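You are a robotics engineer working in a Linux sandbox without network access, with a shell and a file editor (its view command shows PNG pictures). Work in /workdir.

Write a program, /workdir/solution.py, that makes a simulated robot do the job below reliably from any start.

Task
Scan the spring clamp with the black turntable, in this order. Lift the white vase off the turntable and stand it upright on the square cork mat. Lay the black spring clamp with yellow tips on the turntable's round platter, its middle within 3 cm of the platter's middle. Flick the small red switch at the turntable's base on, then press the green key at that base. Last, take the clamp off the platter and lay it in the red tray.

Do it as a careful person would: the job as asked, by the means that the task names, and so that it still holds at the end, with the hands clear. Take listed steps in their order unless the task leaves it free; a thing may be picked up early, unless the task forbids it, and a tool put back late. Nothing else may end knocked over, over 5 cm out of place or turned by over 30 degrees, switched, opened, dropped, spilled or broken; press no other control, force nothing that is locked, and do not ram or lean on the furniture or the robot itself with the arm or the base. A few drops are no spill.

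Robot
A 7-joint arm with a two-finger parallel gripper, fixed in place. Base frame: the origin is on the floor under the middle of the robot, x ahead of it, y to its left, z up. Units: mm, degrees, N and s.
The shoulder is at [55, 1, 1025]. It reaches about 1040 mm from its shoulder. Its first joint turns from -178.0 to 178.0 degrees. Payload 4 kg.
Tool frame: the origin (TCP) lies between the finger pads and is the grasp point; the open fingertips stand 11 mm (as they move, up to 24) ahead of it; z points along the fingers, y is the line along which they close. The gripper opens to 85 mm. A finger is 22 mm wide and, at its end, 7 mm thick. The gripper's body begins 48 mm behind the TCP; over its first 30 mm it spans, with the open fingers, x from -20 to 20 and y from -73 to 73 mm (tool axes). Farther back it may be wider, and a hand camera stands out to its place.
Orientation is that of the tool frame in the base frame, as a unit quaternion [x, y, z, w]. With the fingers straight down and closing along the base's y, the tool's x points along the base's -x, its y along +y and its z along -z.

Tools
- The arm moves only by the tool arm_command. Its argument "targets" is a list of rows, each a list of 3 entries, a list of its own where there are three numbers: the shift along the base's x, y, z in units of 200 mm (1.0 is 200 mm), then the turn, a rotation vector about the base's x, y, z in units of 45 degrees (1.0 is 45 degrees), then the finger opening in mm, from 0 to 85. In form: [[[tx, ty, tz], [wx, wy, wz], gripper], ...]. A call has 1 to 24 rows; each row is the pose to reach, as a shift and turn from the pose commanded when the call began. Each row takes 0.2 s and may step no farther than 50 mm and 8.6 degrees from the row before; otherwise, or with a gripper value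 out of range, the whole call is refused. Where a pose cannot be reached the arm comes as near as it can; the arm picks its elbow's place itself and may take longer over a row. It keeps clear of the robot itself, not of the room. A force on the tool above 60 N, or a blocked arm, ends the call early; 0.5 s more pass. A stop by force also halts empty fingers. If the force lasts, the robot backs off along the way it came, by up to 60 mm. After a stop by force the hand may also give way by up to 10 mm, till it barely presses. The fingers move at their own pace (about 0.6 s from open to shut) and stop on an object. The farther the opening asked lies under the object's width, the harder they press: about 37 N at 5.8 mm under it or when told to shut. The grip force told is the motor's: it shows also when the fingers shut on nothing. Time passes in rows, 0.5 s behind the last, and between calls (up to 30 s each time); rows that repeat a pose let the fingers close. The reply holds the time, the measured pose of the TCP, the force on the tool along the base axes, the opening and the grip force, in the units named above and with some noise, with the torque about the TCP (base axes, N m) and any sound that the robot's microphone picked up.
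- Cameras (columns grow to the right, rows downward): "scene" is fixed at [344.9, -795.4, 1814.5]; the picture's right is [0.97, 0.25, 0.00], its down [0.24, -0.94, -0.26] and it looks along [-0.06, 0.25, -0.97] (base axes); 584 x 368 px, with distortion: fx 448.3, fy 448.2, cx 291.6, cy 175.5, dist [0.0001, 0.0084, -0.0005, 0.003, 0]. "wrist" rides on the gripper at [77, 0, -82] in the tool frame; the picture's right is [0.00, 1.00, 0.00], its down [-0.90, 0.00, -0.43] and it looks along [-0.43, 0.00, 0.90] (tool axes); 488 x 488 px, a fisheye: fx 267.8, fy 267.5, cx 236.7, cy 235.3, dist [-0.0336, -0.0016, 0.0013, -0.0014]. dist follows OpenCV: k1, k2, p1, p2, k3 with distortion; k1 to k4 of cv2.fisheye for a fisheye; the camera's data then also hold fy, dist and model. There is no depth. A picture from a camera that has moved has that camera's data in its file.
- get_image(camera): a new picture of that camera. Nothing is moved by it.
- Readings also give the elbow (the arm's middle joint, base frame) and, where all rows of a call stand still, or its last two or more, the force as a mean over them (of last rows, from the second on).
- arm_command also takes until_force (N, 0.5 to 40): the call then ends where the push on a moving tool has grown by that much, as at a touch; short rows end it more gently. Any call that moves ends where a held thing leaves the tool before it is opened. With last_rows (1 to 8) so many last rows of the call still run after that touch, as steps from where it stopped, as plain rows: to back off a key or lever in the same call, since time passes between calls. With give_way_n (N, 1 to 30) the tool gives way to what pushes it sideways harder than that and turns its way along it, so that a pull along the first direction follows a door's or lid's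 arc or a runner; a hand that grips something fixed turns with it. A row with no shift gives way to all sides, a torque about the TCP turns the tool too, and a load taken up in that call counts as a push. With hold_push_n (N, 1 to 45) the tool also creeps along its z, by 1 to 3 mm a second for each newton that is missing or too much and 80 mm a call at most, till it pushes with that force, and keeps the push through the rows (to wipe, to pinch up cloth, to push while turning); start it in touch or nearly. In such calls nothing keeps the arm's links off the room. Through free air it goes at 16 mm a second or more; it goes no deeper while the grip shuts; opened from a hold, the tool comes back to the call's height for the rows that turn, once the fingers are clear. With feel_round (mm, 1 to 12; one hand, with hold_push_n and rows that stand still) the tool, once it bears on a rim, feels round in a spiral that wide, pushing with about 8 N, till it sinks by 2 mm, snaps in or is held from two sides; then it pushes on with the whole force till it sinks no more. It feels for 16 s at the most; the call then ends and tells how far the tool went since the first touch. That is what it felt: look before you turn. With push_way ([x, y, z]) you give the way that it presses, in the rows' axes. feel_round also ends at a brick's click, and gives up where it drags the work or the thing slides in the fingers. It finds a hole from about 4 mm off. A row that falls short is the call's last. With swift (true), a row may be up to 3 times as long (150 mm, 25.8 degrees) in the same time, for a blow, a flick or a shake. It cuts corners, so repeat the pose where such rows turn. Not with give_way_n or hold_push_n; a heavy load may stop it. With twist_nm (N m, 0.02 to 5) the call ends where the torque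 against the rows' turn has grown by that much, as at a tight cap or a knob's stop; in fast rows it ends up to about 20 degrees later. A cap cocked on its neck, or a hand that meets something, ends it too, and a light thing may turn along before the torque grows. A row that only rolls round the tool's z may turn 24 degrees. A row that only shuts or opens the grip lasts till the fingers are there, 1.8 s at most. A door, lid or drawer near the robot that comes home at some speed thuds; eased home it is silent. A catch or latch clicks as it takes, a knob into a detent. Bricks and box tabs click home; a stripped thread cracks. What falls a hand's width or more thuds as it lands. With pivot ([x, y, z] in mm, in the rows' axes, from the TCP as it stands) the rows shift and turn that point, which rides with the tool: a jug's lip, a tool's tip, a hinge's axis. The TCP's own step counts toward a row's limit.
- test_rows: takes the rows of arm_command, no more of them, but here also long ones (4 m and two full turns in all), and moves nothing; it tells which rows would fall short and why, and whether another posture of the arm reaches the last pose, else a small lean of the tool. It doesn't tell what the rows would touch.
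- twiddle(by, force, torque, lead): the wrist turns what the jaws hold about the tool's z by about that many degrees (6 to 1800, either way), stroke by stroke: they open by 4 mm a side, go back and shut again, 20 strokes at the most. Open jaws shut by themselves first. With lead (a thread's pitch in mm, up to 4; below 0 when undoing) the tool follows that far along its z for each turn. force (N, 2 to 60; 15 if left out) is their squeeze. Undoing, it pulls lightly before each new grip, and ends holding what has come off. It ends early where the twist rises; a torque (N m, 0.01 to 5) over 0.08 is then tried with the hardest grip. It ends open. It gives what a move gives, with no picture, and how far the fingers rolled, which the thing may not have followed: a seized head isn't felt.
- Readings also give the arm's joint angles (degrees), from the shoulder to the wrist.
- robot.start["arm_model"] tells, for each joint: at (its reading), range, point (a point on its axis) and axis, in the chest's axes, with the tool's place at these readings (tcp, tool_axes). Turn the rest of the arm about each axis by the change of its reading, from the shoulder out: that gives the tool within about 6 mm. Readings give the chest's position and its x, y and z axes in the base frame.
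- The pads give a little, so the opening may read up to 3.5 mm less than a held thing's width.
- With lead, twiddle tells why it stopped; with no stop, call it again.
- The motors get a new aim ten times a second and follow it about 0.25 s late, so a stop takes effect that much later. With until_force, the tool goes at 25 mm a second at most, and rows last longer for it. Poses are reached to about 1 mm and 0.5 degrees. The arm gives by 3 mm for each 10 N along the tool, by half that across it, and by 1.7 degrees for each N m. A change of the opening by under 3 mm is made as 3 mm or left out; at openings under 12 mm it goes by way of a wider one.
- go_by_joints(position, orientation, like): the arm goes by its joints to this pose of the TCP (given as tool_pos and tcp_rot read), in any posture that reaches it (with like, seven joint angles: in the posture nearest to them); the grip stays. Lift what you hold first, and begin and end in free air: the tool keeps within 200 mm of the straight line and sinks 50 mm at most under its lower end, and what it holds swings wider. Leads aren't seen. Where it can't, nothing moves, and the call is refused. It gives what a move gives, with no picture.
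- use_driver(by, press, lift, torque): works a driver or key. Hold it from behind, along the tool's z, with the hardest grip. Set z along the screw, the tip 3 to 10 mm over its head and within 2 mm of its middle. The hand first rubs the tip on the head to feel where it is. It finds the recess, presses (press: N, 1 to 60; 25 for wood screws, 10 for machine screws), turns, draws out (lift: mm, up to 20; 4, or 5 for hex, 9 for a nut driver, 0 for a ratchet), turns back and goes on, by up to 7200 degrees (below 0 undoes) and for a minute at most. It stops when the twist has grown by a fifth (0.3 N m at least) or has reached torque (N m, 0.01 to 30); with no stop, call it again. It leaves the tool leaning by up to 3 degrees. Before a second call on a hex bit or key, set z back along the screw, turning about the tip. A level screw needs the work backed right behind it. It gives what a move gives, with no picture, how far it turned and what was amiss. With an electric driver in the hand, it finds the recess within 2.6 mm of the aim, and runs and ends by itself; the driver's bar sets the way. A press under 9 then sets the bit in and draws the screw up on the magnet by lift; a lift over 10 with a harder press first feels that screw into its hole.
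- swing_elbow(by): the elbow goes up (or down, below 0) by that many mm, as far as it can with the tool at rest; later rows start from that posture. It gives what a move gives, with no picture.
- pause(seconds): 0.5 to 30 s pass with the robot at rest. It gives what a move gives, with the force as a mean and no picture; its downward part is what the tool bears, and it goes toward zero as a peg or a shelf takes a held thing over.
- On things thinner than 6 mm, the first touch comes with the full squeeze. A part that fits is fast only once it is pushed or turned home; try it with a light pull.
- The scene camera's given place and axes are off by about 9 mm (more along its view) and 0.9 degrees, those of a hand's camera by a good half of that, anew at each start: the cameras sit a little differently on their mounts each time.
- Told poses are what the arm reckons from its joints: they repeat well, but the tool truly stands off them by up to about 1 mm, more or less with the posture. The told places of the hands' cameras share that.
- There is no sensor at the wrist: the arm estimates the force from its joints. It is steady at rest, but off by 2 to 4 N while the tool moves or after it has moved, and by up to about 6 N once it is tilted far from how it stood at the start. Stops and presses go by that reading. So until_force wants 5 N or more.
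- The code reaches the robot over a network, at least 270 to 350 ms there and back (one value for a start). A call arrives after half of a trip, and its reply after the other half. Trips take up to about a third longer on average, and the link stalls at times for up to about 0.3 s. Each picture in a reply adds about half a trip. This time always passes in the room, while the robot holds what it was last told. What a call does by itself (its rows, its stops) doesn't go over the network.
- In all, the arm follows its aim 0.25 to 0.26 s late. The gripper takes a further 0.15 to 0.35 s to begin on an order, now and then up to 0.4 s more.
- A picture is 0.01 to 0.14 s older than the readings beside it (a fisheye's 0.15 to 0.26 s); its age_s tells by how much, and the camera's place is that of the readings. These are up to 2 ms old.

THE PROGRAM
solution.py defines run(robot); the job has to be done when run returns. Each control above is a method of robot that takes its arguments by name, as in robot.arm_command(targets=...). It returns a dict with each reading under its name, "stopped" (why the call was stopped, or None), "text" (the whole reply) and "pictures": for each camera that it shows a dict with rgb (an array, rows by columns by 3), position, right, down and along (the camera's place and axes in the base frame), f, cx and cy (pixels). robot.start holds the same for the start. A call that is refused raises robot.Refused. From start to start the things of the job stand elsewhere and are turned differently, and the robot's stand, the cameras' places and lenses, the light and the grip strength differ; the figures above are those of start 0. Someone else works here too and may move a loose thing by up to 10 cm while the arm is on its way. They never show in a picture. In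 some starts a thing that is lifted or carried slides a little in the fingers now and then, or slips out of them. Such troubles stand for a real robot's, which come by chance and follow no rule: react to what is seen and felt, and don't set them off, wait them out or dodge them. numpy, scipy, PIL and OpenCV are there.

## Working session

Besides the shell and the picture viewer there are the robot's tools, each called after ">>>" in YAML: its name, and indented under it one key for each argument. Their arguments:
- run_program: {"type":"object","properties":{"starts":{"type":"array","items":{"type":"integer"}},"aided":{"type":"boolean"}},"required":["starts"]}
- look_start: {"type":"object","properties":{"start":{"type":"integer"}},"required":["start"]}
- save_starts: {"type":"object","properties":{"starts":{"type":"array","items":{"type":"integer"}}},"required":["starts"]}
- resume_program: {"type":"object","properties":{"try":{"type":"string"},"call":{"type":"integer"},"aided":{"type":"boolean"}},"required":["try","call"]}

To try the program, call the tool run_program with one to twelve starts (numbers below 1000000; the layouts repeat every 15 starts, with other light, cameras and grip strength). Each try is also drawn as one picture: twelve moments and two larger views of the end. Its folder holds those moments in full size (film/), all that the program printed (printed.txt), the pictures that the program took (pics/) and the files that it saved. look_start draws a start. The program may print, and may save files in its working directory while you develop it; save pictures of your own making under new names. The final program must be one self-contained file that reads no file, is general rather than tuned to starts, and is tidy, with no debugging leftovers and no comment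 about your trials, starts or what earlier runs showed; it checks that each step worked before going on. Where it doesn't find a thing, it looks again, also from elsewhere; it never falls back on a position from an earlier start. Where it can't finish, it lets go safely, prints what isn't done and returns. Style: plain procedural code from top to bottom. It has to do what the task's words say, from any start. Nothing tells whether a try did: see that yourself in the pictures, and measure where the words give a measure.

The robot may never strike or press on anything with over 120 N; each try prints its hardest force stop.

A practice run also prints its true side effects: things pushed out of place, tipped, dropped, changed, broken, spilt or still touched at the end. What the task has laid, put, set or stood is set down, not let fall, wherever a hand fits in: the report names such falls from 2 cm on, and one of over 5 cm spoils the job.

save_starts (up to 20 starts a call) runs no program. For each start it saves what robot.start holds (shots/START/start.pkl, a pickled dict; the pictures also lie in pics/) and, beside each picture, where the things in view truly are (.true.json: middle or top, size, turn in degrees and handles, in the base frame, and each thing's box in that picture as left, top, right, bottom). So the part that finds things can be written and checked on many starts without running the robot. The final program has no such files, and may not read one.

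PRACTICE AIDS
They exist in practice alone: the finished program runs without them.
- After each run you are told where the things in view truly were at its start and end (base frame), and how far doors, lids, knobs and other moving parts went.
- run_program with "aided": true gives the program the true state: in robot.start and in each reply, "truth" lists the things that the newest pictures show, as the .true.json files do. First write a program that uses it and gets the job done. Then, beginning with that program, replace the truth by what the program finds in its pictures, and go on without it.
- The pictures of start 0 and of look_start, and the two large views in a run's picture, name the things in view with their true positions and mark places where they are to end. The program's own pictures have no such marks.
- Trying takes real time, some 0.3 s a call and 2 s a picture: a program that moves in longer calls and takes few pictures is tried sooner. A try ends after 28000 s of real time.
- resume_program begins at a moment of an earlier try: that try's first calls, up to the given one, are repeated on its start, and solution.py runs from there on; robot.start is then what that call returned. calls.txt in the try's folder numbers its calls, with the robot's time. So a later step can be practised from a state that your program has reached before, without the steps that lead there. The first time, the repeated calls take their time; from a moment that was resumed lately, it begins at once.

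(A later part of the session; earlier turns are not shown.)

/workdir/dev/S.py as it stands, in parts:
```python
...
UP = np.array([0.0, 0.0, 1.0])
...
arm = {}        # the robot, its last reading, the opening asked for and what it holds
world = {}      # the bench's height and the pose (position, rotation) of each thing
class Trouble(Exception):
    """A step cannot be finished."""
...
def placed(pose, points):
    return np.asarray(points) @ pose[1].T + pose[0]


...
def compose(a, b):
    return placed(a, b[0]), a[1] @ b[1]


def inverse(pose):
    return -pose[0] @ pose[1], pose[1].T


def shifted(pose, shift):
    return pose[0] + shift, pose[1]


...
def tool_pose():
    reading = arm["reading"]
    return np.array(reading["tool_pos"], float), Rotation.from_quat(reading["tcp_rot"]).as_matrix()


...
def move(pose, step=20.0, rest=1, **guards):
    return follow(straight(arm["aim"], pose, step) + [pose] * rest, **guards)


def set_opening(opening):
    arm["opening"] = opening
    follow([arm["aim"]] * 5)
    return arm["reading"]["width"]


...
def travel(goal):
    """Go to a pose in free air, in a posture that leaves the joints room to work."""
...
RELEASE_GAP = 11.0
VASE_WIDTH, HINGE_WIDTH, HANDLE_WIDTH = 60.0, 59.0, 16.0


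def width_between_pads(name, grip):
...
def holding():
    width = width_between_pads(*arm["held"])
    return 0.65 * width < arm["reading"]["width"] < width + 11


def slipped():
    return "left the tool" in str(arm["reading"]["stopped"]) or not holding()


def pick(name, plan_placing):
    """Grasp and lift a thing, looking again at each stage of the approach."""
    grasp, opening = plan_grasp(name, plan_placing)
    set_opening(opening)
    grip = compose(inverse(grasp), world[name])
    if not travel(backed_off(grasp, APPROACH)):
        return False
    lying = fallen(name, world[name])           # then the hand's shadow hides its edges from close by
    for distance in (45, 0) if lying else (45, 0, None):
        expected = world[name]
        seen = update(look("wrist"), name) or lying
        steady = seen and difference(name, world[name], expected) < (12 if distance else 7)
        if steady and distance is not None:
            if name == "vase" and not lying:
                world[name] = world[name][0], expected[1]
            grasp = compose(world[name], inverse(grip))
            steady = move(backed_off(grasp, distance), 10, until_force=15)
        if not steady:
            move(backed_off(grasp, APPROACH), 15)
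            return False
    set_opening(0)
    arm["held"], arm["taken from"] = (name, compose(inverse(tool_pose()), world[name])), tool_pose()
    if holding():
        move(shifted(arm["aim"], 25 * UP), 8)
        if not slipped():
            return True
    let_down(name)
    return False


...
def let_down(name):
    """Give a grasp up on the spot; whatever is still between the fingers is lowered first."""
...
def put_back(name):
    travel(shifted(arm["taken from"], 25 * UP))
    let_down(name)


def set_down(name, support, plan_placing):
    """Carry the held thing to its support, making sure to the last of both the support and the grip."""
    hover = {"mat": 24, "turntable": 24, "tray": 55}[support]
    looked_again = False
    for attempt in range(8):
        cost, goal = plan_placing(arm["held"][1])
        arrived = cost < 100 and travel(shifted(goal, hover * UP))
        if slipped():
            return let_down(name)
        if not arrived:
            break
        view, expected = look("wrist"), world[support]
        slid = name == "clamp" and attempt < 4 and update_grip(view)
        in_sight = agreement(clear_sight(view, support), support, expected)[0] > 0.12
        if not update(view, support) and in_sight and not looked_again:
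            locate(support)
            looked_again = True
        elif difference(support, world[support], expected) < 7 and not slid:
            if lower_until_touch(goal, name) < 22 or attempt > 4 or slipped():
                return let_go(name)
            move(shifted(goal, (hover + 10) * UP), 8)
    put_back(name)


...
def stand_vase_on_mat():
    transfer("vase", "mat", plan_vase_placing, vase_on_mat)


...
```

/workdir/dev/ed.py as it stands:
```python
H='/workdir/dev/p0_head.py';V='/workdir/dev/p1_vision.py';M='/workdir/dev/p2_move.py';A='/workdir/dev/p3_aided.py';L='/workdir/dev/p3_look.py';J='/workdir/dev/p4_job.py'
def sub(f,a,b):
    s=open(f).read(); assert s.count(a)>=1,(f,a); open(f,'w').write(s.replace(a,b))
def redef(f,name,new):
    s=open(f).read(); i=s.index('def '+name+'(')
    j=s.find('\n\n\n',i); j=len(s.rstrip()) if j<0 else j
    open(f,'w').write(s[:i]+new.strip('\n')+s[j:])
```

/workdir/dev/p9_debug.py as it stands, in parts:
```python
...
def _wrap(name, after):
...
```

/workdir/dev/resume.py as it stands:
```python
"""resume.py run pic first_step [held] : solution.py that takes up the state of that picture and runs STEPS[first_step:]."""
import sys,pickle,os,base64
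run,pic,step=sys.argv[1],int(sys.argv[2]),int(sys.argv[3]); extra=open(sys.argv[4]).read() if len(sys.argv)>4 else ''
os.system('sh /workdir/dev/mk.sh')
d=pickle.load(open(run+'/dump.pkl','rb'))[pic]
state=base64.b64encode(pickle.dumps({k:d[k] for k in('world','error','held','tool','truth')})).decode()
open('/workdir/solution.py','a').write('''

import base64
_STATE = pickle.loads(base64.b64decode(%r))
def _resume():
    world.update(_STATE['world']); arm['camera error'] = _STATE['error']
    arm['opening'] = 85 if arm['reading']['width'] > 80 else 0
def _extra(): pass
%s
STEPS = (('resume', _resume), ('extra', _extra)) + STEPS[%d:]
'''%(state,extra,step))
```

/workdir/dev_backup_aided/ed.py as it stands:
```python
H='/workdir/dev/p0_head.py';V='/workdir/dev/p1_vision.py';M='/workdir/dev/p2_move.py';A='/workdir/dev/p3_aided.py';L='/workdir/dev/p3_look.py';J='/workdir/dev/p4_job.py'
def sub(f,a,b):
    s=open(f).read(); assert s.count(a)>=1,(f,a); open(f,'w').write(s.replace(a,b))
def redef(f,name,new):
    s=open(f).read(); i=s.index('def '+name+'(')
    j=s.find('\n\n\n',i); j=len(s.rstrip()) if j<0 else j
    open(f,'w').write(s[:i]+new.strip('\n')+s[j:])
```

```bash
cd /workdir && ls runs | tail -20; ls runs/037_start22; cat runs/037_start22/calls.txt; cat runs/037_start22/log.txt | cut -c1-260
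```

```text
031_start122
031_start123
031_start124
031_start125
031_start126
031_start127
031_start128
032_start123
033_start123
034_start123
035_start123
036_start123
037_start119
037_start123
037_start20
037_start21
037_start22
037_start23
037_start25
037_start30
calls.txt
dump.pkl
film
film.png
log.txt
pics
printed.txt
solution.py
1 0.2 s get_image
2 2.8 s get_image
3 12.4 s arm_command
4 13.8 s arm_command
5 14.2 s get_image
6 17.5 s arm_command
7 17.8 s get_image
8 21.1 s arm_command
9 21.5 s get_image
10 24.2 s arm_command
11 24.6 s get_image
12 28.5 s arm_command
13 28.9 s get_image
14 31.4 s arm_command
15 31.8 s get_image
16 35.8 s arm_command
17 36.1 s get_image
18 40.6 s arm_command
19 41.0 s get_image
20 43.7 s arm_command
21 45.8 s arm_command
22 46.1 s get_image
23 49.4 s arm_command
24 49.7 s get_image
25 52.9 s arm_command
26 53.3 s get_image
27 56.0 s arm_command
28 57.9 s arm_command
29 60.0 s arm_command
30 62.0 s arm_command
31 63.4 s arm_command
32 65.0 s arm_command
33 66.5 s arm_command
34 68.0 s arm_command
35 70.2 s arm_command
36 72.5 s arm_command
37 74.0 s arm_command
38 74.3 s get_image
39 77.2 s arm_command
   0.0  pic 0 scene
   0.0  spot turntable ok [507.3 443.6 720. ] yaw 7 tilt 0 ERR [-12.7 -26.4   0. ] 6.6 tt 0
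   0.0  pic 1 scene
   0.0  spot tray ok [702.6 198.2 720. ] yaw 24 tilt 0 ERR [ -3.4 -11.8   0. ] 0.5 tt 0
   0.0  spot mat ok [438.5  74.9 720. ] yaw 19 tilt 0 ERR [-6.5 -9.1  0. ] 0.6 tt 0
   0.0  spot clamp ok [457.3 188.1 720. ] yaw -1 tilt 0 ERR [ -5.7 -10.1   0. ] 1.4 tt 2
   0.0  spot vase ok [568.6 462.  787. ] yaw -24 tilt 0 ERR [ -5.4 -14.    0. ] 0.0 tt 0
  13.8   travel ok [416. 516. 967.] [ 94  48  52  70 -10  61 -62] elbow z 1301
  13.8   pic 2 wrist
  17.5   travel ok [494. 438. 952.] [ 56  39  22  70 -17  63  11] elbow z 1349
  17.5   pic 3 wrist
  21.1   travel ok [596. 377. 967.] [ 20  45  -3  62 -30  68  85] elbow z 1322
  21.1   pic 4 wrist
  24.2   travel ok [498. 317. 905.] [-19  45 -43 113 -66  23 131] elbow z 1324
  24.2   pic 5 wrist
  24.2  calibrate True [518.9 471.  720.4] yaw -0 tilt 0 ERR [-1.1  1.   0.4] 0.2 tt 0 cam [-4.7  0.9 -2.8]
  28.5   travel ok [630. 176. 875.] [ 35  36  27 100 -39  25  34] elbow z 1364
  28.5   pic 6 wrist
  28.5   update tray ok q[0.97 1.  ] [705.  210.3 720.4] yaw 24 tilt 0 ERR [-1.   0.3  0.4] 0.4 tt 0
  28.5  locate tray [705.  210.3 720.4] yaw 24 tilt 0 ERR [-1.   0.3  0.4] 0.4 tt 0
  31.4   travel ok [410. 166. 874.] [ 50  18  32 129 -29  22  29] elbow z 1424
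  31.4   pic 7 wrist
  31.4   update clamp ok q[1.  0.9] [462.9 198.6 720.4] yaw -0 tilt 0 ERR [-0.1  0.4  0.4] 0.3 tt 2
  31.4   update mat ok q[0.85 0.97] [444.4  84.3 720. ] yaw 20 tilt 0 ERR [-0.6  0.3  0. ] 0.4 tt 0
  31.4  locate clamp [462.9 198.6 720.4] yaw -0 tilt 0 ERR [-0.1  0.4  0.4] 0.3 tt 2
  35.8   travel ok [393. 140. 859.] [ 94  45  76 125 -33  36 -48] elbow z 1316
  35.8   pic 8 wrist
  35.8   update mat ok q[1.   0.96] [444.6  85.3 720.4] yaw 20 tilt 0 ERR [-0.4  1.3  0.4] 0.3 tt 0
  35.8   update clamp ok q[0.84 0.78] [462.8 200.1 720.4] yaw 0 tilt 0 ERR [-0.2  1.9  0.4] 0.1 tt 2
  35.8  locate mat [444.6  85.3 720.4] yaw 20 tilt 0 ERR [-0.4  1.3  0.4] 0.3 tt 0
  40.6   travel ok [513. 411. 967.] [ 63  31  32  90 -28  41  22] elbow z 1384
  40.6   pic 9 wrist
  40.6   update vase ok q[1. 1.] [502.5 460.3 787.4] yaw -2 tilt 0 ERR [-1.5  0.3  0.4] 0.0 tt 0
  40.6  locate vase [502.5 460.3 787.4] yaw -2 tilt 0 ERR [-1.5  0.3  0.4] 0.0 tt 0
  40.6   plan_grasp vase [494. 458. 856.] open 85.0 tilt 45 twist -30 room 190
  45.8   travel ok [432. 440. 920.] [106  44  62 112 -31  10 -20] elbow z 1324
  45.8   pic 10 wrist
  45.8   update vase ok q[1. 1.] [501.9 460.2 787.4] yaw -1 tilt 0 ERR [-2.1  0.2  0.4] 0.0 tt 0
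  49.4   pic 11 wrist
  49.4   update vase ok q[1. 1.] [502.  460.4 787.4] yaw -3 tilt 0 ERR [-2.   0.4  0.4] 0.0 tt 0
  52.9   pic 12 wrist
  52.9   update vase ok q[1.   0.97] [502.3 460.3 787.4] yaw -32 tilt 0 ERR [-1.8  0.3  0.4] 0.0 tt 0
  57.9  pick vase ok w 58.8 f 32.4
  57.9   stop: stopped in row 7: the held thing left the tool; the commanded pose is now the measured one [0.5, -3.5, 0.8] [514.5, 326.6, 884.4] 47.3
  60.0  travel FAILED [514. 327. 884.] [ 49  29  14 113 -14   7  11] elbow z 1392
  62.0    stop: stopped in row 3: the force on the tool changed by as much as was asked; the commanded pos [0.9, -2.3, 2.9] [515.9, 326.0, 887.1] 45.6
  63.4    stop: stopped in row 3: the force on the tool changed by as much as was asked; the commanded pos [0.6, -3.3, 1.1] [516.1, 325.5, 887.7] 44.9
  65.0    stop: stopped in row 3: the force on the tool changed by as much as was asked; the commanded pos [0.5, -2.8, -0.3] [517.7, 325.2, 888.0] 44.4
  66.5    stop: stopped in row 3: the force on the tool changed by as much as was asked; the commanded pos [1.3, -3.9, 0.4] [521.3, 324.2, 887.6] 43.5
  68.0   lower_until_touch vase height 98.1 lean 13 force [ 1.3 -3.9  0.4]
  72.5  let_down LETDOWN vase
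  74.0   travel ok [456. 276. 900.] [ 44  20  12 120 -16  16  16] elbow z 1419
  74.0   pic 13 wrist
  74.0   update vase ok q[0.92 0.93] [566.  256.6 761. ] yaw 94 tilt 102 ERR [-0.6  0.8  1.4] 0.0 tt 101
  74.0   update tray ok q[0.9 1. ] [708.9 208.8 720.4] yaw 23 tilt 0 ERR [-1.1 -0.2  0.4] 0.1 tt 0
  74.0   update clamp ok q[0.86 0.91] [458.7 198.  720.4] yaw -2 tilt 0 ERR [-1.6  0.8  0.4] 0.2 tt 2
  74.0  locate vase [566.  256.6 761. ] yaw 94 tilt 102 ERR [-0.6  0.8  1.4] 0.0 tt 101
  77.2  travel ok [ 456.  276. 1041.] [ 51   8  19 105  -5  42   5] elbow z 1441
  77.2  END cpu 11
```

```bash
cd /workdir && ls runs | wc -l; grep -l "left the tool" runs/*/log.txt; echo; grep -H "left the tool" runs/*/log.txt | cut -c1-220; echo; grep -H "pick vase" runs/*/log.txt | awk '{print $1, $(NF-4), $(NF-2), $NF}' | awk '$3<56 || $2!="ok"' | head -50
```

```text
108
runs/007_start5/log.txt
runs/010_start8/log.txt
runs/019_start8/log.txt
runs/020_start8/log.txt
runs/022_start27/log.txt
runs/023_start22/log.txt
runs/023_start25/log.txt
runs/026_start31/log.txt
runs/028_start31/log.txt
runs/032_start123/log.txt
runs/037_start119/log.txt
runs/037_start22/log.txt

runs/007_start5/log.txt:   ended: stopped in row 5: the held thing left the tool; the commanded pose is now the measured one
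runs/010_start8/log.txt:  52.3    stop: stopped in row 5: the held thing left the tool; the commanded pose is now the measured one [-0.6, -0.5, 2.7] [554.4, 573.3, 880.9] 46.4
runs/019_start8/log.txt:  72.4   stop: stopped in row 6: the held thing left the tool; the commanded pose is now the measured one [-1.4, -0.5, 3.9] [604.0, 461.0, 877.6] 5.6
runs/020_start8/log.txt: 207.4   stop: stopped in row 5: the held thing left the tool; the commanded pose is now the measured one [1.9, -0.5, 1.3] [442.4, 318.8, 829.1] 0.0
runs/022_start27/log.txt:  96.2    stop: stopped in row 5: the held thing left the tool; the commanded pose is now the measured one [-1.7, 0.7, 1.2] [625.3, -221.1, 769.9] 18.8
runs/023_start22/log.txt: 251.3    stop: stopped in row 5: the held thing left the tool; the commanded pose is now the measured one [0.1, 0.1, 0.6] [530.3, 474.6, 836.8] 0.0
runs/023_start22/log.txt: 281.6  stop: stopped in row 7: the held thing left the tool; the commanded pose is now the measured one [0.0, 0.2, -1.5] [635.4, 355.7, 833.5] 12.1
runs/023_start25/log.txt:  68.2    stop: stopped in row 5: the held thing left the tool; the commanded pose is now the measured one [-0.4, 0.3, -0.1] [736.2, -124.9, 880.5] 34.9
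runs/026_start31/log.txt: 147.7    stop: stopped in row 5: the held thing left the tool; the commanded pose is now the measured one [-0.9, 1.8, -1.3] [447.9, 268.0, 791.9] 50.4
runs/028_start31/log.txt: 172.7    stop: stopped in row 5: the held thing left the tool; the commanded pose is now the measured one [0.8, 2.4, -1.4] [411.5, 377.1, 770.2] 36.8
runs/032_start123/log.txt:  85.8   stop: stopped in row 4: the held thing left the tool; the commanded pose is now the measured one [0.3, -1.0, 0.6] [352.0, -587.7, 823.7] 0.0
runs/037_start119/log.txt: 277.5   stop: stopped in row 6: the held thing left the tool; the commanded pose is now the measured one [-1.2, -1.0, -0.6] [437.3, -666.4, 836.9] 22.6
runs/037_start22/log.txt:  57.9   stop: stopped in row 7: the held thing left the tool; the commanded pose is now the measured one [0.5, -3.5, 0.8] [514.5, 326.6, 884.4] 47.3

runs/009_start4/log.txt: FAILED 85.2 0.1
runs/010_start8/log.txt: FAILED 85.2 0.1
runs/020_start8/log.txt: FAILED 73.2 0.1
runs/022_start20/log.txt: FAILED 85.1 0.1
runs/022_start24/log.txt: FAILED 85.3 0.2
runs/022_start27/log.txt: FAILED 85.2 0.1
runs/023_start25/log.txt: FAILED 85.3 0.0
runs/023_start25/log.txt: FAILED 85.3 0.0
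runs/023_start28/log.txt: ok 50.0 3.3
runs/023_start30/log.txt: FAILED 85.1 0.0
runs/026_start31/log.txt: FAILED 85.2 0.0
runs/028_start31/log.txt: ok 54.0 33.7
runs/037_start119/log.txt: ok 49.6 4.3
```

View /workdir/runs/037_start22/film.png

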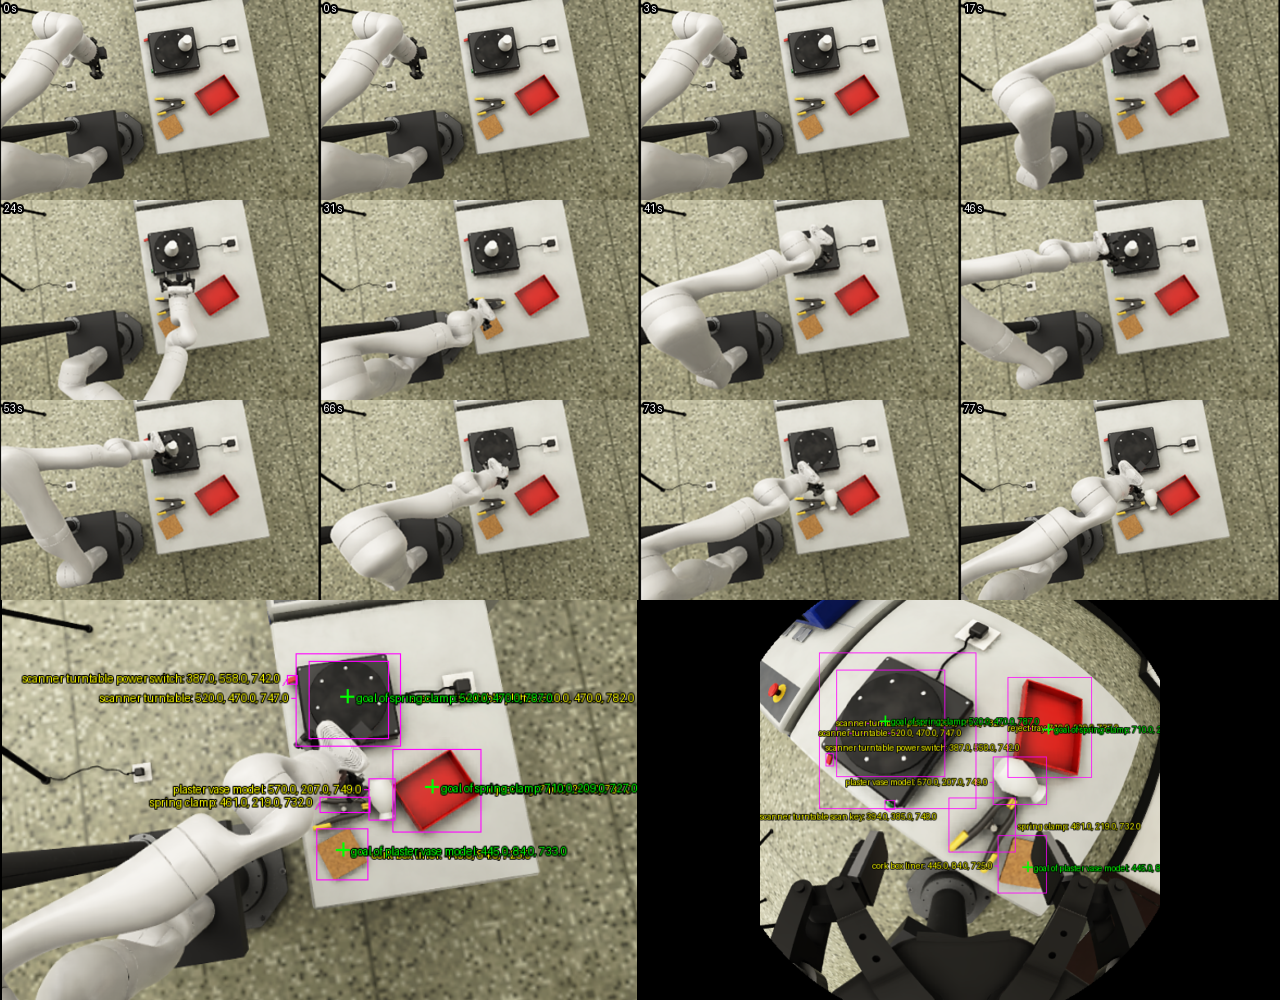

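```bash
cd /workdir && grep -n -A14 "left the tool" runs/010_start8/log.txt | cut -c1-220 | head -30; echo; grep -n -B3 -A12 "pick vase ok w 50.0" runs/023_start28/log.txt | cut -c1-220;  echo; grep -n -B3 -A25 "pick vase ok w 49.6" runs/037_start119/log.txt | cut -c1-220
cat > solution.py <<'EOF'
import numpy as np
def show(robot, r, tag):
    print(tag, r['time'], r['tool_pos'], r['width'], r['finger_force'], r['wrist_force'], r.get('mean force'), r.get('ft_torque'), r.get('stopped'), np.round(r['joint angles']))
def truth(robot, cam):
    r = robot.get_image(camera=cam)
    for t in r['truth']:
        if 'vase' in t['name']: print('   ', cam, t)
def run(robot):
    show(robot, robot.start, 'start')
    print(robot.start['text'])
    truth(robot, 'scene'); truth(robot, 'wrist')
    r = robot.arm_command(targets=[[[0,0,0],[0,0,0],0]]*5); show(robot, r, 'squeeze')
    truth(robot, 'wrist')
    r = robot.arm_command(targets=[[[0,0,k*0.04],[0,0,0],0] for k in (1,2,3,4,5,5,5)]); show(robot, r, 'lift')
    truth(robot, 'wrist'); truth(robot, 'scene')
    r = robot.pause(seconds=3); show(robot, r, 'pause')
    truth(robot, 'wrist')
EOF
```

```text
42:  52.3    stop: stopped in row 5: the held thing left the tool; the commanded pose is now the measured one [-0.6, -0.5, 2.7] [554.4, 573.3, 880.9] 46.4
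43-  61.6   let_down LETDOWN vase
44-  61.6  pick vase FAILED w 85.2 f 0.1
45-  63.1   travel ok [508. 519. 967.] [  21   53  -66   71 -118  -62  144] elbow z 1281
46-  63.1   pic 13 wrist
47-  63.1   update vase ok q[1.   0.71] [504.2 507.6 786.9] yaw 0 tilt 0 ERR [ 7.2 12.6 19.9] 0.0 tt 102
48-  66.3   travel ok [398. 501. 944.] [  57   40  -28   89 -112  -64   68] elbow z 1349
49-  66.3   pic 14 wrist
50-  66.3   update vase NOTFOUND q[1.   0.23] [504.2 507.6 786.9] yaw 0 tilt 0 ERR [ 7.2 12.6 19.9] 0.0 tt 102
51-  66.3   pic 15 scene
52-  66.3   spot vase ok [498.8 520.7 786.9] yaw -13 tilt 0 ERR [ 1.8 25.7 19.9] 0.0 tt 102
53-  70.7   travel ok [447. 458. 997.] [  15   38  -60   88 -130  -52  143] elbow z 1360
54-  70.7   pic 16 wrist
55-  70.7   update vase ok q[1.   0.63] [505.3 509.6 786.9] yaw 8 tilt 0 ERR [ 8.3 14.6 19.9] 0.0 tt 102
56-  70.7    SHORT oached as far as the arm can: row 6 (row 6: joint 7 at its end (1 is at the shoulder); short by 11.0 mm and 5.0 degrees) [  -3.   85. -120.   88.  -94.  -86.  175.]

40-  43.7   update vase ok q[1. 1.] [ 548.3 -597.8  786.3] yaw -6 tilt 0 ERR [-0.7 -0.8 -0.7] 0.0 tt 0
41-  47.2   pic 12 wrist
42-  47.2   update vase ok q[0.9 1. ] [ 547.6 -597.3  786.3] yaw -3 tilt 0 ERR [-1.4 -0.3 -0.7] 0.0 tt 0
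43:  52.4  pick vase ok w 50.0 f 3.3
44-  58.0  DROPTEST vase mat 0.52 [ 275. -589.  870.]
45-  65.8  let_down LETDOWN vase
46-  67.7   travel ok [ 249. -518.  899.] [-69  27   1 107   1  20  -1] elbow z 1399
47-  67.7   pic 13 wrist
48-  67.7   update vase NOTFOUND q[0.94 0.04] [ 275.  -589.1  719.3] yaw -52 tilt 0 ERR [140.  -82.1  20.3] 0.0 tt 101
49-  71.2   travel ok [ 320. -492.  876.] [ -9  49  55 104  -2  26 -68] elbow z 1297
50-  71.2   pic 14 wrist
51-  71.2   update vase NOTFOUND q[1.   0.09] [ 275.  -589.1  719.3] yaw -52 tilt 0 ERR [140.  -82.1  20.3] 0.0 tt 101
52-  71.2   pic 15 scene
53-  71.2   spot vase NOTFOUND [ 275.  -589.1  719.3] yaw -52 tilt 0 ERR [140.  -82.1  20.3] 0.0 tt 101
54-  77.7   travel ok [ 376. -392. 1075.] [-30   9  25  97  -7  49   6] elbow z 1439
55-  77.7   pic 16 wrist

42-  57.2   update vase ok q[1. 1.] [ 557.7 -605.3  787.1] yaw -32 tilt 0 ERR [-1.3 -0.3  0.1] 0.0 tt 0
43-  60.8   pic 12 wrist
44-  60.8   update vase ok q[1.   0.88] [ 557.6 -605.1  787.1] yaw -56 tilt 0 ERR [-1.4 -0.1  0.1] 0.0 tt 0
45:  65.8  pick vase ok w 49.6 f 4.3
46-  73.5  travel ok [ 106. -465.  829.] [-14  67  72 113 -33  32 -59] elbow z 1181
47-  73.5  pic 13 wrist
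48-  73.5  update mat ok q[0.26 0.8 ] [ 101.8 -469.6  720.1] yaw 69 tilt 0 ERR [-0.2  0.4  0.1] 0.0 tt 0
49-  73.5   stop: stopped in row 2: the force on the tool changed by as much as was asked; the commanded pos [-0.5, 1.9, 0.5] [106.5, -465.0, 828.4] 48.1
50-  75.5   stop: stopped in row 3: the force on the tool changed by as much as was asked; the commanded pos [1.6, -1.3, -0.7] [107.1, -464.9, 827.7] 48.1
51-  77.0   stop: stopped in row 2: the force on the tool changed by as much as was asked; the commanded pos [1.6, -0.5, -0.8] [107.5, -464.6, 827.2] 48.1
52-  78.3   stop: stopped in row 3: the force on the tool changed by as much as was asked; the commanded pos [-0.7, 0.4, 0.1] [107.5, -464.7, 826.8] 48.1
53-  79.8  lower_until_touch vase height 28.2 lean 0 force [-0.7  0.4  0.1]
54-  82.4  travel ok [ 108. -464.  827.] [-14  68  72 112 -32  32 -59] elbow z 1180
55-  82.4  pic 14 wrist
56-  82.4  update mat ok q[0.22 0.94] [ 101.6 -469.4  720.1] yaw 69 tilt 0 ERR [-0.4  0.6  0.1] 0.1 tt 0
57-  82.4   stop: stopped in row 3: the force on the tool changed by as much as was asked; the commanded pos [0.6, -0.2, -0.3] [108.0, -463.9, 826.0] 48.1
58-  84.5   stop: stopped in row 3: the force on the tool changed by as much as was asked; the commanded pos [0.2, 1.7, 1.0] [108.5, -462.8, 825.8] 48.1
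59-  86.0   stop: stopped in row 3: the force on the tool changed by as much as was asked; the commanded pos [1.8, 2.0, -0.5] [108.8, -462.9, 825.8] 48.1
60-  87.3   stop: stopped in row 3: the force on the tool changed by as much as was asked; the commanded pos [1.8, 1.6, 1.4] [109.5, -462.5, 826.0] 48.1
61-  88.7  lower_until_touch vase height 27.4 lean 0 force [1.8 1.6 1.4]
62-  91.2  travel ok [ 108. -465.  826.] [-14  68  72 112 -32  32 -60] elbow z 1179
63-  91.2  pic 15 wrist
64-  91.2  update mat ok q[0.26 1.  ] [ 101.9 -469.5  720.1] yaw 69 tilt 0 ERR [-0.1  0.5  0.1] 0.0 tt 0
65-  91.2   stop: stopped in row 3: the force on the tool changed by as much as was asked; the commanded pos [0.6, 0.6, -0.2] [107.5, -465.1, 825.7] 48.1
66-  93.2   stop: stopped in row 3: the force on the tool changed by as much as was asked; the commanded pos [1.3, 1.6, -0.6] [107.8, -464.5, 825.7] 48.1
67-  94.5   stop: stopped in row 2: the force on the tool changed by as much as was asked; the commanded pos [-0.5, 1.4, 0.4] [107.3, -464.7, 825.7] 48.1
68-  95.9   stop: stopped in row 3: the force on the tool changed by as much as was asked; the commanded pos [-0.3, 2.4, -0.1] [107.9, -464.4, 825.7] 48.1
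69-  97.2  lower_until_touch vase height 27.1 lean 0 force [-0.3  2.4 -0.1]
70-  99.9  travel ok [ 107. -464.  826.] [-15  68  72 112 -32  32 -60] elbow z 1179
```

>>> resume_program:
  try: "037_start22"
  call: 29
  aided: true

```text
start 22: the program ran to its end; ended at 72 s after 9 calls; force stops 0; side effects: scan model is still touched; picture: runs/038_start22/film.png
truly, at the start (base frame, mm): plaster vase model middle [574.0, 476.0, 837.0], turned -128.0 degrees; cork box liner middle [445.0, 84.0, 725.0], turned 110.0 degrees; spring clamp middle [463.0, 220.0, 732.0], turned 0.0 degrees; scanner platter top [520.0, 470.0, 787.0], turned -90.0 degrees; scanner turntable power switch middle [387.0, 558.0, 742.0], turned to -0.0 degrees (shut 0.0, open 50.0); scanner turntable scan key middle [394.0, 385.0, 748.0], slid to -0.0 (shut 0.0, open 4.0); reject tray middle [706.0, 210.0, 737.0], turned 24.0 degrees; scanner turntable platter middle [520.0, 470.0, 782.0], turned to 0.0 degrees (shut 0.0, open 360.0); scanner turntable middle [520.0, 470.0, 747.0], turned -90.0 degrees
truly, at the end (base frame, mm): plaster vase model middle [531.0, 341.0, 866.0], turned -106.0 degrees; cork box liner middle [445.0, 84.0, 725.0], turned 110.0 degrees; spring clamp middle [463.0, 220.0, 732.0], turned 0.0 degrees; scanner platter top [520.0, 470.0, 787.0], turned -79.0 degrees; scanner turntable power switch middle [387.0, 558.0, 742.0], turned to -0.0 degrees (shut 0.0, open 50.0); reject tray middle [706.0, 210.0, 737.0], turned 24.0 degrees; scanner turntable platter middle [520.0, 470.0, 782.0], turned to 11.0 degrees (shut 0.0, open 360.0); scanner turntable middle [520.0, 470.0, 747.0], turned -90.0 degrees; scanner turntable cord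 middle [725.0, 473.0, 730.0]; scanner turntable plug middle [830.0, 470.0, 732.0], turned -90.0 degrees
truly, parts that move: scanner turntable power switch turns from 0 (shut) to 50 (open) degrees: -0 at the start, -0 to -0 on the way, -0 at the end; scanner turntable scan key slides from 0 (shut) to 4 (open) mm: -0 at the start, -0 to -0 on the way, -0 at the end; scanner turntable platter turns from 0 (shut) to 360 (open) degrees: 0 at the start, -0.1 to 11 on the way, 11 at the end; laser welder emergency stop slides from 0 (shut) to 8 (open) mm: 0 at the start, 0 to 0 on the way, 0 at the end
start 60.0 [514.6, 326.5, 884.4] 47.3 17.7 [0.5, -3.5, 0.8] None [0.23, 0.0, 0.16] stopped in row 7: the held thing left the tool; the commanded pose is now the measured one [ 49.  29.  14. 113. -14.   7.  11.]
time: 60.0
tool_pos: [514.6, 326.5, 884.4]
tcp_rot: [0.917, 0.289, 0.271, -0.053]
wrist_force: [0.5, -3.5, 0.8]
ft_torque: [0.23, 0.0, 0.16]
width: 47.3
finger_force: 17.7
joint angles: [48.7, 29.0, 14.1, 113.4, -14.5, 6.8, 10.7]
elbow: [200.0, 151.0, 1391.9]
joints allow a turn about the tool's z of: [240.0, -250.0]
chest position: [-0.1, 0.0, 1024.8]
chest axes: [[1.0, 0.0, 0.0001], [0.0, 1.0, 0.0], [-0.0001, 0.0, 1.0]]
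stopped in row 7: the held thing left the tool; the commanded pose is now the measured one
    scene {'name': 'plaster vase model', 'centre': [528.0, 345.0, 831.0], 'size': [68.0, 68.0, 100.0], 'yaw': -106.0, 'tilt': 21, 'foot_top_z': [771.0, 891.0]}
    wrist {'name': 'plaster vase model', 'centre': [528.0, 344.0, 831.0], 'size': [68.0, 68.0, 100.0], 'yaw': -106.0, 'tilt': 21, 'foot_top_z': [771.0, 891.0]}
squeeze 63.0 [514.8, 326.2, 886.0] 46.1 33.1 [1.4, -2.3, 1.9] [1.43, -2.24, 1.88] [0.32, 0.25, 0.05] None [ 48.  29.  14. 113. -15.   7.  11.]
    wrist {'name': 'plaster vase model', 'centre': [528.0, 344.0, 831.0], 'size': [68.0, 68.0, 100.0], 'yaw': -106.0, 'tilt': 21, 'foot_top_z': [771.0, 891.0]}
lift 65.9 [514.4, 326.4, 924.6] 42.8 32.9 [0.3, -1.7, -3.4] [0.35, -1.88, -3.35] [0.05, -0.16, -0.08] None [ 52.  25.  19. 111. -13.  14.   9.]
    wrist {'name': 'plaster vase model', 'centre': [531.0, 341.0, 866.0], 'size': [68.0, 68.0, 100.0], 'yaw': -106.0, 'tilt': 16, 'foot_top_z': [806.0, 925.0]}
    scene {'name': 'plaster vase model', 'centre': [531.0, 341.0, 866.0], 'size': [68.0, 68.0, 100.0], 'yaw': -106.0, 'tilt': 16, 'foot_top_z': [806.0, 925.0]}
pause 70.9 [514.5, 326.3, 924.5] 42.8 32.2 [0.3, -1.6, -3.4] [0.32, -1.59, -3.37] [0.04, -0.14, -0.08] None [ 52.  25.  19. 111. -13.  14.   9.]
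    wrist {'name': 'plaster vase model', 'centre': [531.0, 341.0, 866.0], 'size': [68.0, 68.0, 100.0], 'yaw': -106.0, 'tilt': 16, 'foot_top_z': [806.0, 925.0]}
```

```bash
cd /workdir && ls runs/038_start22/pics; cat dev/mont.py | head -20; python3 - <<'EOF'
from PIL import Image
import glob
fs=sorted(glob.glob('/workdir/runs/038_start22/pics/*.png'))
print(fs)
ims=[Image.open(f) for f in fs]
W=sum(i.width for i in ims[-5:]); 
m=Image.new('RGB',(3*584,2*488))
for k,i in enumerate(ims[-6:]): m.paste(i,((k%3)*584,(k//3)*488))
m.save('/tmp/m.png')
EOF
```

```text
039_scene.json
039_scene.png
040_wrist.json
040_wrist.png
042_wrist.json
042_wrist.png
045_wrist.json
045_wrist.png
046_scene.json
046_scene.png
048_wrist.json
048_wrist.png
import sys,cv2,numpy as np
out=sys.argv[1]; cols=int(sys.argv[2]); sc=float(sys.argv[3])
ims=[]
for f in sys.argv[4:]:
    im=cv2.imread(f); im=cv2.resize(im,None,fx=sc,fy=sc,interpolation=cv2.INTER_CUBIC if sc>1 else cv2.INTER_AREA)
    cv2.putText(im,f.split('/')[-1][:-4] if len(f.split('/'))<4 else f.split('/')[-3][:14]+' '+f.split('/')[-1][:3],(3,14),0,0.45,(0,255,255),1); ims.append(im)
H=max(i.shape[0] for i in ims);W=max(i.shape[1] for i in ims)
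ims=[cv2.copyMakeBorder(i,0,H-i.shape[0],0,W-i.shape[1],0) for i in ims]
while len(ims)%cols: ims.append(np.zeros_like(ims[0]))
cv2.imwrite(out,np.vstack([np.hstack(ims[i:i+cols]) for i in range(0,len(ims),cols)]))
['/workdir/runs/038_start22/pics/039_scene.png', '/workdir/runs/038_start22/pics/040_wrist.png', '/workdir/runs/038_start22/pics/042_wrist.png', '/workdir/runs/038_start22/pics/045_wrist.png', '/workdir/runs/038_start22/pics/046_scene.png', '/workdir/runs/038_start22/pics/048_wrist.png']
```

View /tmp/m.png

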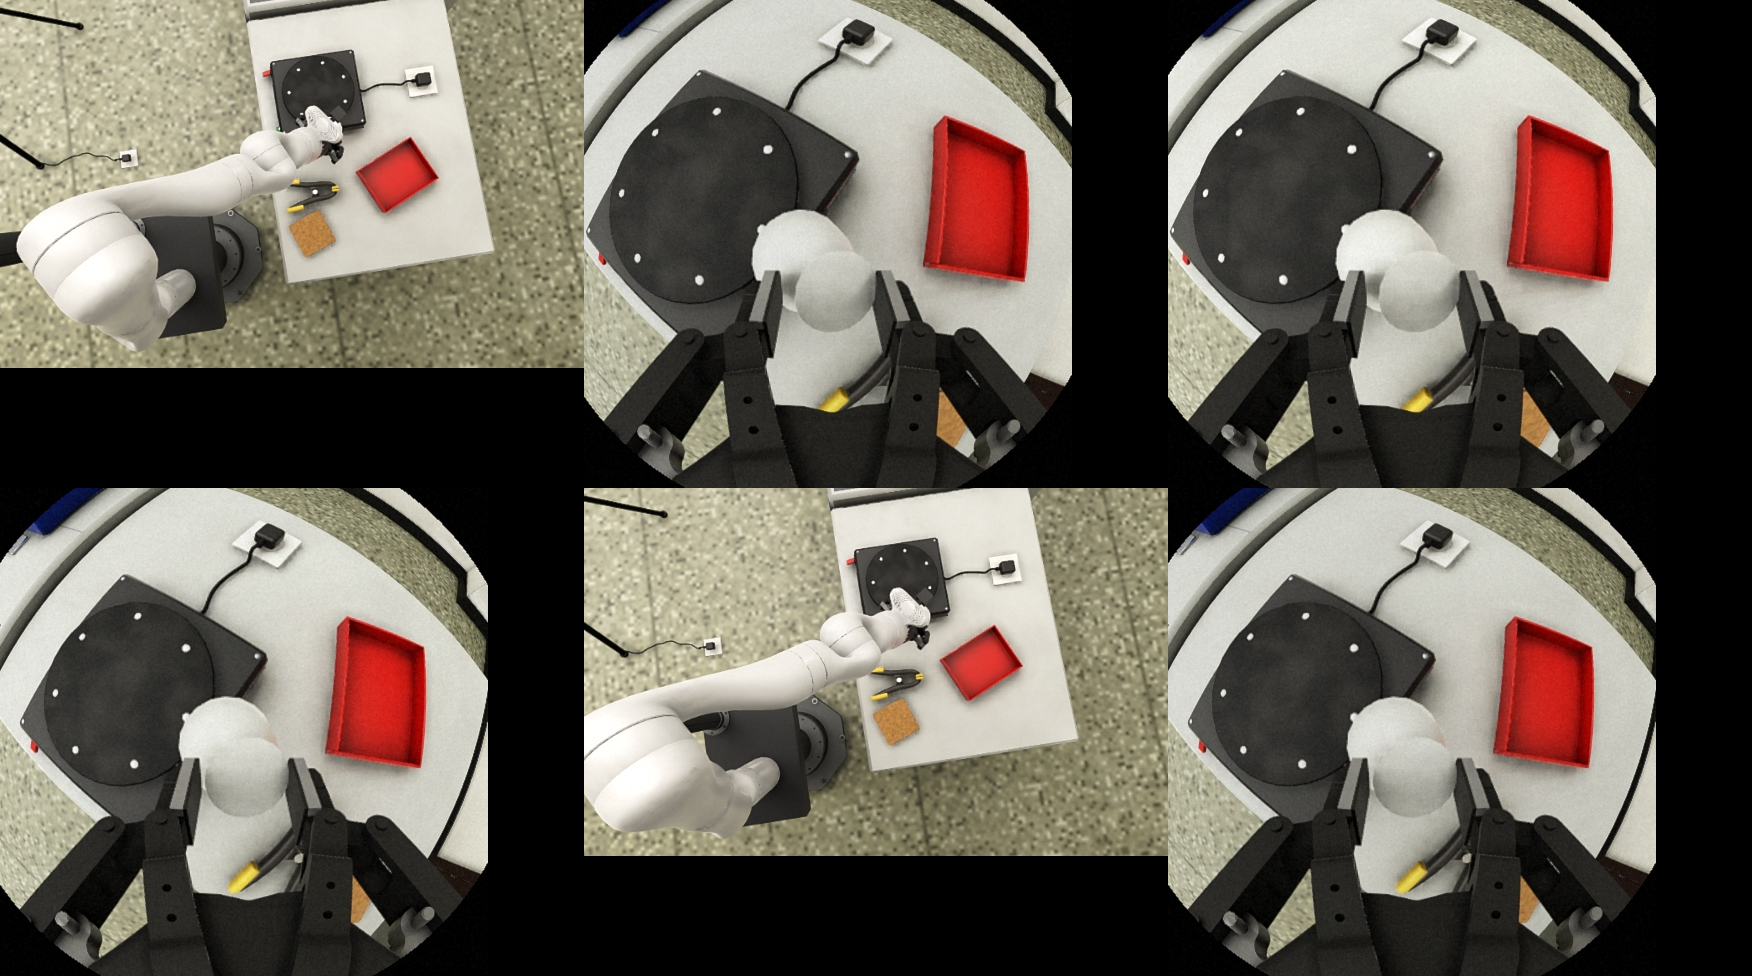

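```bash
cd /workdir/dev && python3 - <<'EOF'
from ed import *
sub(J,'''VASE_WIDTH, HINGE_WIDTH, HANDLE_WIDTH = 60.0, 59.0, 16.0
''','''VASE_WIDTH, HINGE_WIDTH, HANDLE_WIDTH = 60.0, 59.0, 16.0
VASE_TAPER = 2.4                            # how far it slides down for each mm that the fingers close
''')
sub(J,'''    return 0.65 * width < arm["reading"]["width"] < width + 11''','''    return 0.6 * width < arm["reading"]["width"] < width + 11''')
sub(J,'''def pick(name, plan_placing):''','''def take_up_slide():
    """Where the vase has slid but is still between the pads, raise it by as much.  True if so."""
    name, grip = arm["held"]
    if name != "vase" or not (slipped() or arm["reading"]["width"] < arm["grip width"] - 2):
        return False
    width = set_opening(0)
    if not holding():
        return False
    slide = VASE_TAPER * max(arm["grip width"] - width, 0)
    arm["held"], arm["grip width"] = (name, (placed(grip, -slide * UP), grip[1])), width
    move(shifted(arm["aim"], slide * UP), 8)
    return True


def pick(name, plan_placing):''')
sub(J,'''    set_opening(0)
    arm["held"], arm["taken from"] = (name, compose(inverse(tool_pose()), world[name])), tool_pose()
    if holding():
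        move(shifted(arm["aim"], 25 * UP), 8)
        if not slipped():''','''    arm["grip width"] = set_opening(0)
    arm["held"], arm["taken from"] = (name, compose(inverse(tool_pose()), world[name])), world[name]
    if holding():
        move(shifted(arm["aim"], 25 * UP), 8)
        take_up_slide()
        if not slipped():''')
sub(J,'''    travel(shifted(arm["taken from"], 25 * UP))''','''    travel(shifted(compose(arm["taken from"], inverse(arm["held"][1])), 25 * UP))''')
sub(J,'''        if slipped():
            return let_down(name)
        if not arrived:''','''        if take_up_slide():
            continue
        if slipped():
            return let_down(name)
        if not arrived:''')
EOF
grep -n "taken from\|grip width" p*.py
cat >> p9_debug.py <<'EOF'
_wrap('take_up_slide', lambda r: r and 'SLIDE w %s f %s %s' % (arm['reading']['width'], arm['reading']['finger_force'], tool_pose()[0].round()))
EOF
cat > /tmp/extra22.py <<'EOF'
def _extra():
    arm['opening'] = 0
    arm['held'] = 'vase', compose(inverse(_STATE['tool']), world['vase'])
    arm['grip width'], arm['taken from'] = 58.8, world['vase']
    arm['aim'] = tool_pose()
    take_up_slide()
    set_down('vase', 'mat', plan_vase_placing)
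    stand_vase_on_mat()
    raise Trouble('end of test')
EOF
cd /workdir; python3 dev/resume.py runs/037_start22 12 1 /tmp/extra22.py; tail -20 solution.py | cut -c1-150
```

```text
p4_job.py:164:    if name != "vase" or not (slipped() or arm["reading"]["width"] < arm["grip width"] - 2):
p4_job.py:169:    slide = VASE_TAPER * max(arm["grip width"] - width, 0)
p4_job.py:170:    arm["held"], arm["grip width"] = (name, (placed(grip, -slide * UP), grip[1])), width
p4_job.py:195:    arm["grip width"] = set_opening(0)
p4_job.py:196:    arm["held"], arm["taken from"] = (name, compose(inverse(tool_pose()), world[name])), world[name]
p4_job.py:240:    travel(shifted(compose(arm["taken from"], inverse(arm["held"][1])), 25 * UP))
_wrap('take_up_slide', lambda r: r and 'SLIDE w %s f %s %s' % (arm['reading']['width'], arm['reading']['finger_force'], tool_pose()[0].round()))


import base64
_STATE = pickle.loads(base64.b64decode('gASVaAwAAAAAAAB9lCiMBXdvcmxklH2UKIwFYmVuY2iUjBZudW1weS5fY29yZS5tdWx0aWFycmF5lIwGc2NhbGFylJOUjAVudW1weZSMBWR0eX
def _resume():
    world.update(_STATE['world']); arm['camera error'] = _STATE['error']
    arm['opening'] = 85 if arm['reading']['width'] > 80 else 0
def _extra(): pass
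def _extra():
    arm['opening'] = 0
    arm['held'] = 'vase', compose(inverse(_STATE['tool']), world['vase'])
    arm['grip width'], arm['taken from'] = 58.8, world['vase']
    arm['aim'] = tool_pose()
    take_up_slide()
    set_down('vase', 'mat', plan_vase_placing)
    stand_vase_on_mat()
    raise Trouble('end of test')

STEPS = (('resume', _resume), ('extra', _extra)) + STEPS[1:]
```

>>> resume_program:
  try: "037_start22"
  call: 29
  aided: true

```text
start 22: the program ran to its end; ended at 248 s after 73 calls; force stops 0; side effects: scan model tipped; scan model on the floor; picture: runs/039_start22/film.png
truly, at the start (base frame, mm): plaster vase model middle [574.0, 476.0, 837.0], turned -128.0 degrees; cork box liner middle [445.0, 84.0, 725.0], turned 110.0 degrees; spring clamp middle [463.0, 220.0, 732.0], turned 0.0 degrees; scanner platter top [520.0, 470.0, 787.0], turned -90.0 degrees; scanner turntable power switch middle [387.0, 558.0, 742.0], turned to -0.0 degrees (shut 0.0, open 50.0); scanner turntable scan key middle [394.0, 385.0, 748.0], slid to -0.0 (shut 0.0, open 4.0); reject tray middle [706.0, 210.0, 737.0], turned 24.0 degrees; scanner turntable platter middle [520.0, 470.0, 782.0], turned to 0.0 degrees (shut 0.0, open 360.0); scanner turntable middle [520.0, 470.0, 747.0], turned -90.0 degrees
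truly, at the end (base frame, mm): plaster vase model middle [309.0, -24.0, 29.0], turned -102.0 degrees; cork box liner middle [445.0, 84.0, 725.0], turned 110.0 degrees; spring clamp middle [463.0, 220.0, 732.0], turned 0.0 degrees; scanner platter top [520.0, 470.0, 787.0], turned -79.0 degrees; scanner turntable power switch middle [387.0, 558.0, 742.0], turned to -0.0 degrees (shut 0.0, open 50.0); reject tray middle [706.0, 210.0, 737.0], turned 24.0 degrees
truly, parts that move: scanner turntable power switch turns from 0 (shut) to 50 (open) degrees: -0 at the start, -0 to -0 on the way, -0 at the end; scanner turntable scan key slides from 0 (shut) to 4 (open) mm: -0 at the start, -0 to -0 on the way, -0 at the end; scanner turntable platter turns from 0 (shut) to 360 (open) degrees: 0 at the start, 0 to 10.5 on the way, 10.5 at the end; left far door turns from 0 (shut) to 88 (open) degrees: 0 at the start, 0 to 0 on the way, 0 at the end
Stopped: the vase cannot be made out.  Not done: extra; standing the vase on the mat; laying the clamp on the platter; flicking the switch on; pressing the key; laying the clamp in the tray; checking that the vase still stands on the mat.
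```

```bash
cd /workdir && head -40 runs/039_start22/log.txt | cut -c1-240; ls runs/039_start22/pics | head -20
```

```text
  63.8  take_up_slide SLIDE w 42.8 f 32.4 [514. 326. 915.]
  67.3  travel ok [436.  77. 854.] [ 93  60  76 129 -32  24 -54] elbow z 1228
  70.5  take_up_slide SLIDE w 42.8 f 32.4 [436.  77. 862.]
  71.8  travel ok [436.  77. 861.] [ 93  60  77 128 -31  26 -54] elbow z 1232
  71.8  pic 0 wrist
  71.8  update mat ok q[0.16 0.73] [445.   85.5 720.4] yaw 19 tilt 0 ERR [0.  1.5 0.4] 0.7 tt 0
  71.8   stop: stopped in row 16: the force on the tool changed by as much as was asked; the commanded po [-0.4, 0.6, -1.6] [435.9, 76.4, 836.4] 42.8
  76.7  lower_until_touch vase height -1.2 lean 0 force [-0.4  0.6 -1.6]
  76.7  heard thud
  84.6   travel ok [392.  60. 922.] [ 63   6  58 132 -13  30  16] elbow z 1443
  84.6   pic 1 wrist
  84.6   update vase NOTFOUND q[1. 0.] [443.2  70.3 730.4] yaw -68 tilt 0 ERR [134.2  94.3 751.4] 0.0 tt 101
  88.8   travel ok [375. 152. 886.] [108  58  84 123 -26  43 -64] elbow z 1240
  88.8   pic 2 wrist
  88.8   update vase NOTFOUND q[1.   0.01] [443.2  70.3 730.4] yaw -68 tilt 0 ERR [134.2  94.3 751.4] 0.0 tt 101
  88.8   pic 3 scene
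  88.8   spot vase NOTFOUND [443.2  70.3 730.4] yaw -68 tilt 0 ERR [134.2  94.3 751.4] 0.0 tt 101
  97.4   travel ok [ 412.  361. 1077.] [72 10 31 97 -8 50  8] elbow z 1439
  97.4   pic 4 wrist
  97.4   spot vase NOTFOUND [443.2  70.3 730.4] yaw -68 tilt 0 ERR [134.2  94.3 751.4] 0.0 tt 101
  97.4   pic 5 scene
  97.4   spot vase NOTFOUND [443.2  70.3 730.4] yaw -68 tilt 0 ERR [134.2  94.3 751.4] 0.0 tt 101
 103.1   travel ok [ 555.   93. 1076.] [ 48  11  46  97 -14  50  13] elbow z 1437
 103.1   pic 6 wrist
 103.1   spot vase NOTFOUND [443.2  70.3 730.4] yaw -68 tilt 0 ERR [134.2  94.3 751.4] 0.0 tt 101
 103.1   pic 7 scene
 103.1   spot vase NOTFOUND [443.2  70.3 730.4] yaw -68 tilt 0 ERR [134.2  94.3 751.4] 0.0 tt 101
 110.4   travel ok [ 140.  498. 1076.] [92  9 14 97 -3 49  3] elbow z 1440
 110.4   pic 8 wrist
 110.4   spot vase NOTFOUND [443.2  70.3 730.4] yaw -68 tilt 0 ERR [134.2  94.3 751.4] 0.0 tt 101
 110.4   pic 9 scene
 110.4   spot vase NOTFOUND [443.2  70.3 730.4] yaw -68 tilt 0 ERR [134.2  94.3 751.4] 0.0 tt 101
 119.0   travel ok [ 520. -208. 1076.] [ 22  13  59  98 -20  52  18] elbow z 1433
 119.0   pic 10 wrist
 119.0   spot vase NOTFOUND [443.2  70.3 730.4] yaw -68 tilt 0 ERR [134.2  94.3 751.4] 0.0 tt 101
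 119.0   pic 11 scene
 119.0   spot vase NOTFOUND [443.2  70.3 730.4] yaw -68 tilt 0 ERR [134.2  94.3 751.4] 0.0 tt 101
 133.0   travel ok [-158.  454. 1076.] [ 68  19 -64  95  27  53 -23] elbow z 1425
 133.0   pic 12 wrist
 133.0   spot vase NOTFOUND [443.2  70.3 730.4] yaw -68 tilt 0 ERR [134.2  94.3 751.4] 0.0 tt 101
047_wrist.json
047_wrist.png
054_wrist.json
054_wrist.png
056_wrist.json
056_wrist.png
057_scene.json
057_scene.png
060_wrist.json
060_wrist.png
061_scene.json
061_scene.png
063_wrist.json
063_wrist.png
064_scene.json
064_scene.png
067_wrist.json
067_wrist.png
068_scene.json
068_scene.png
```

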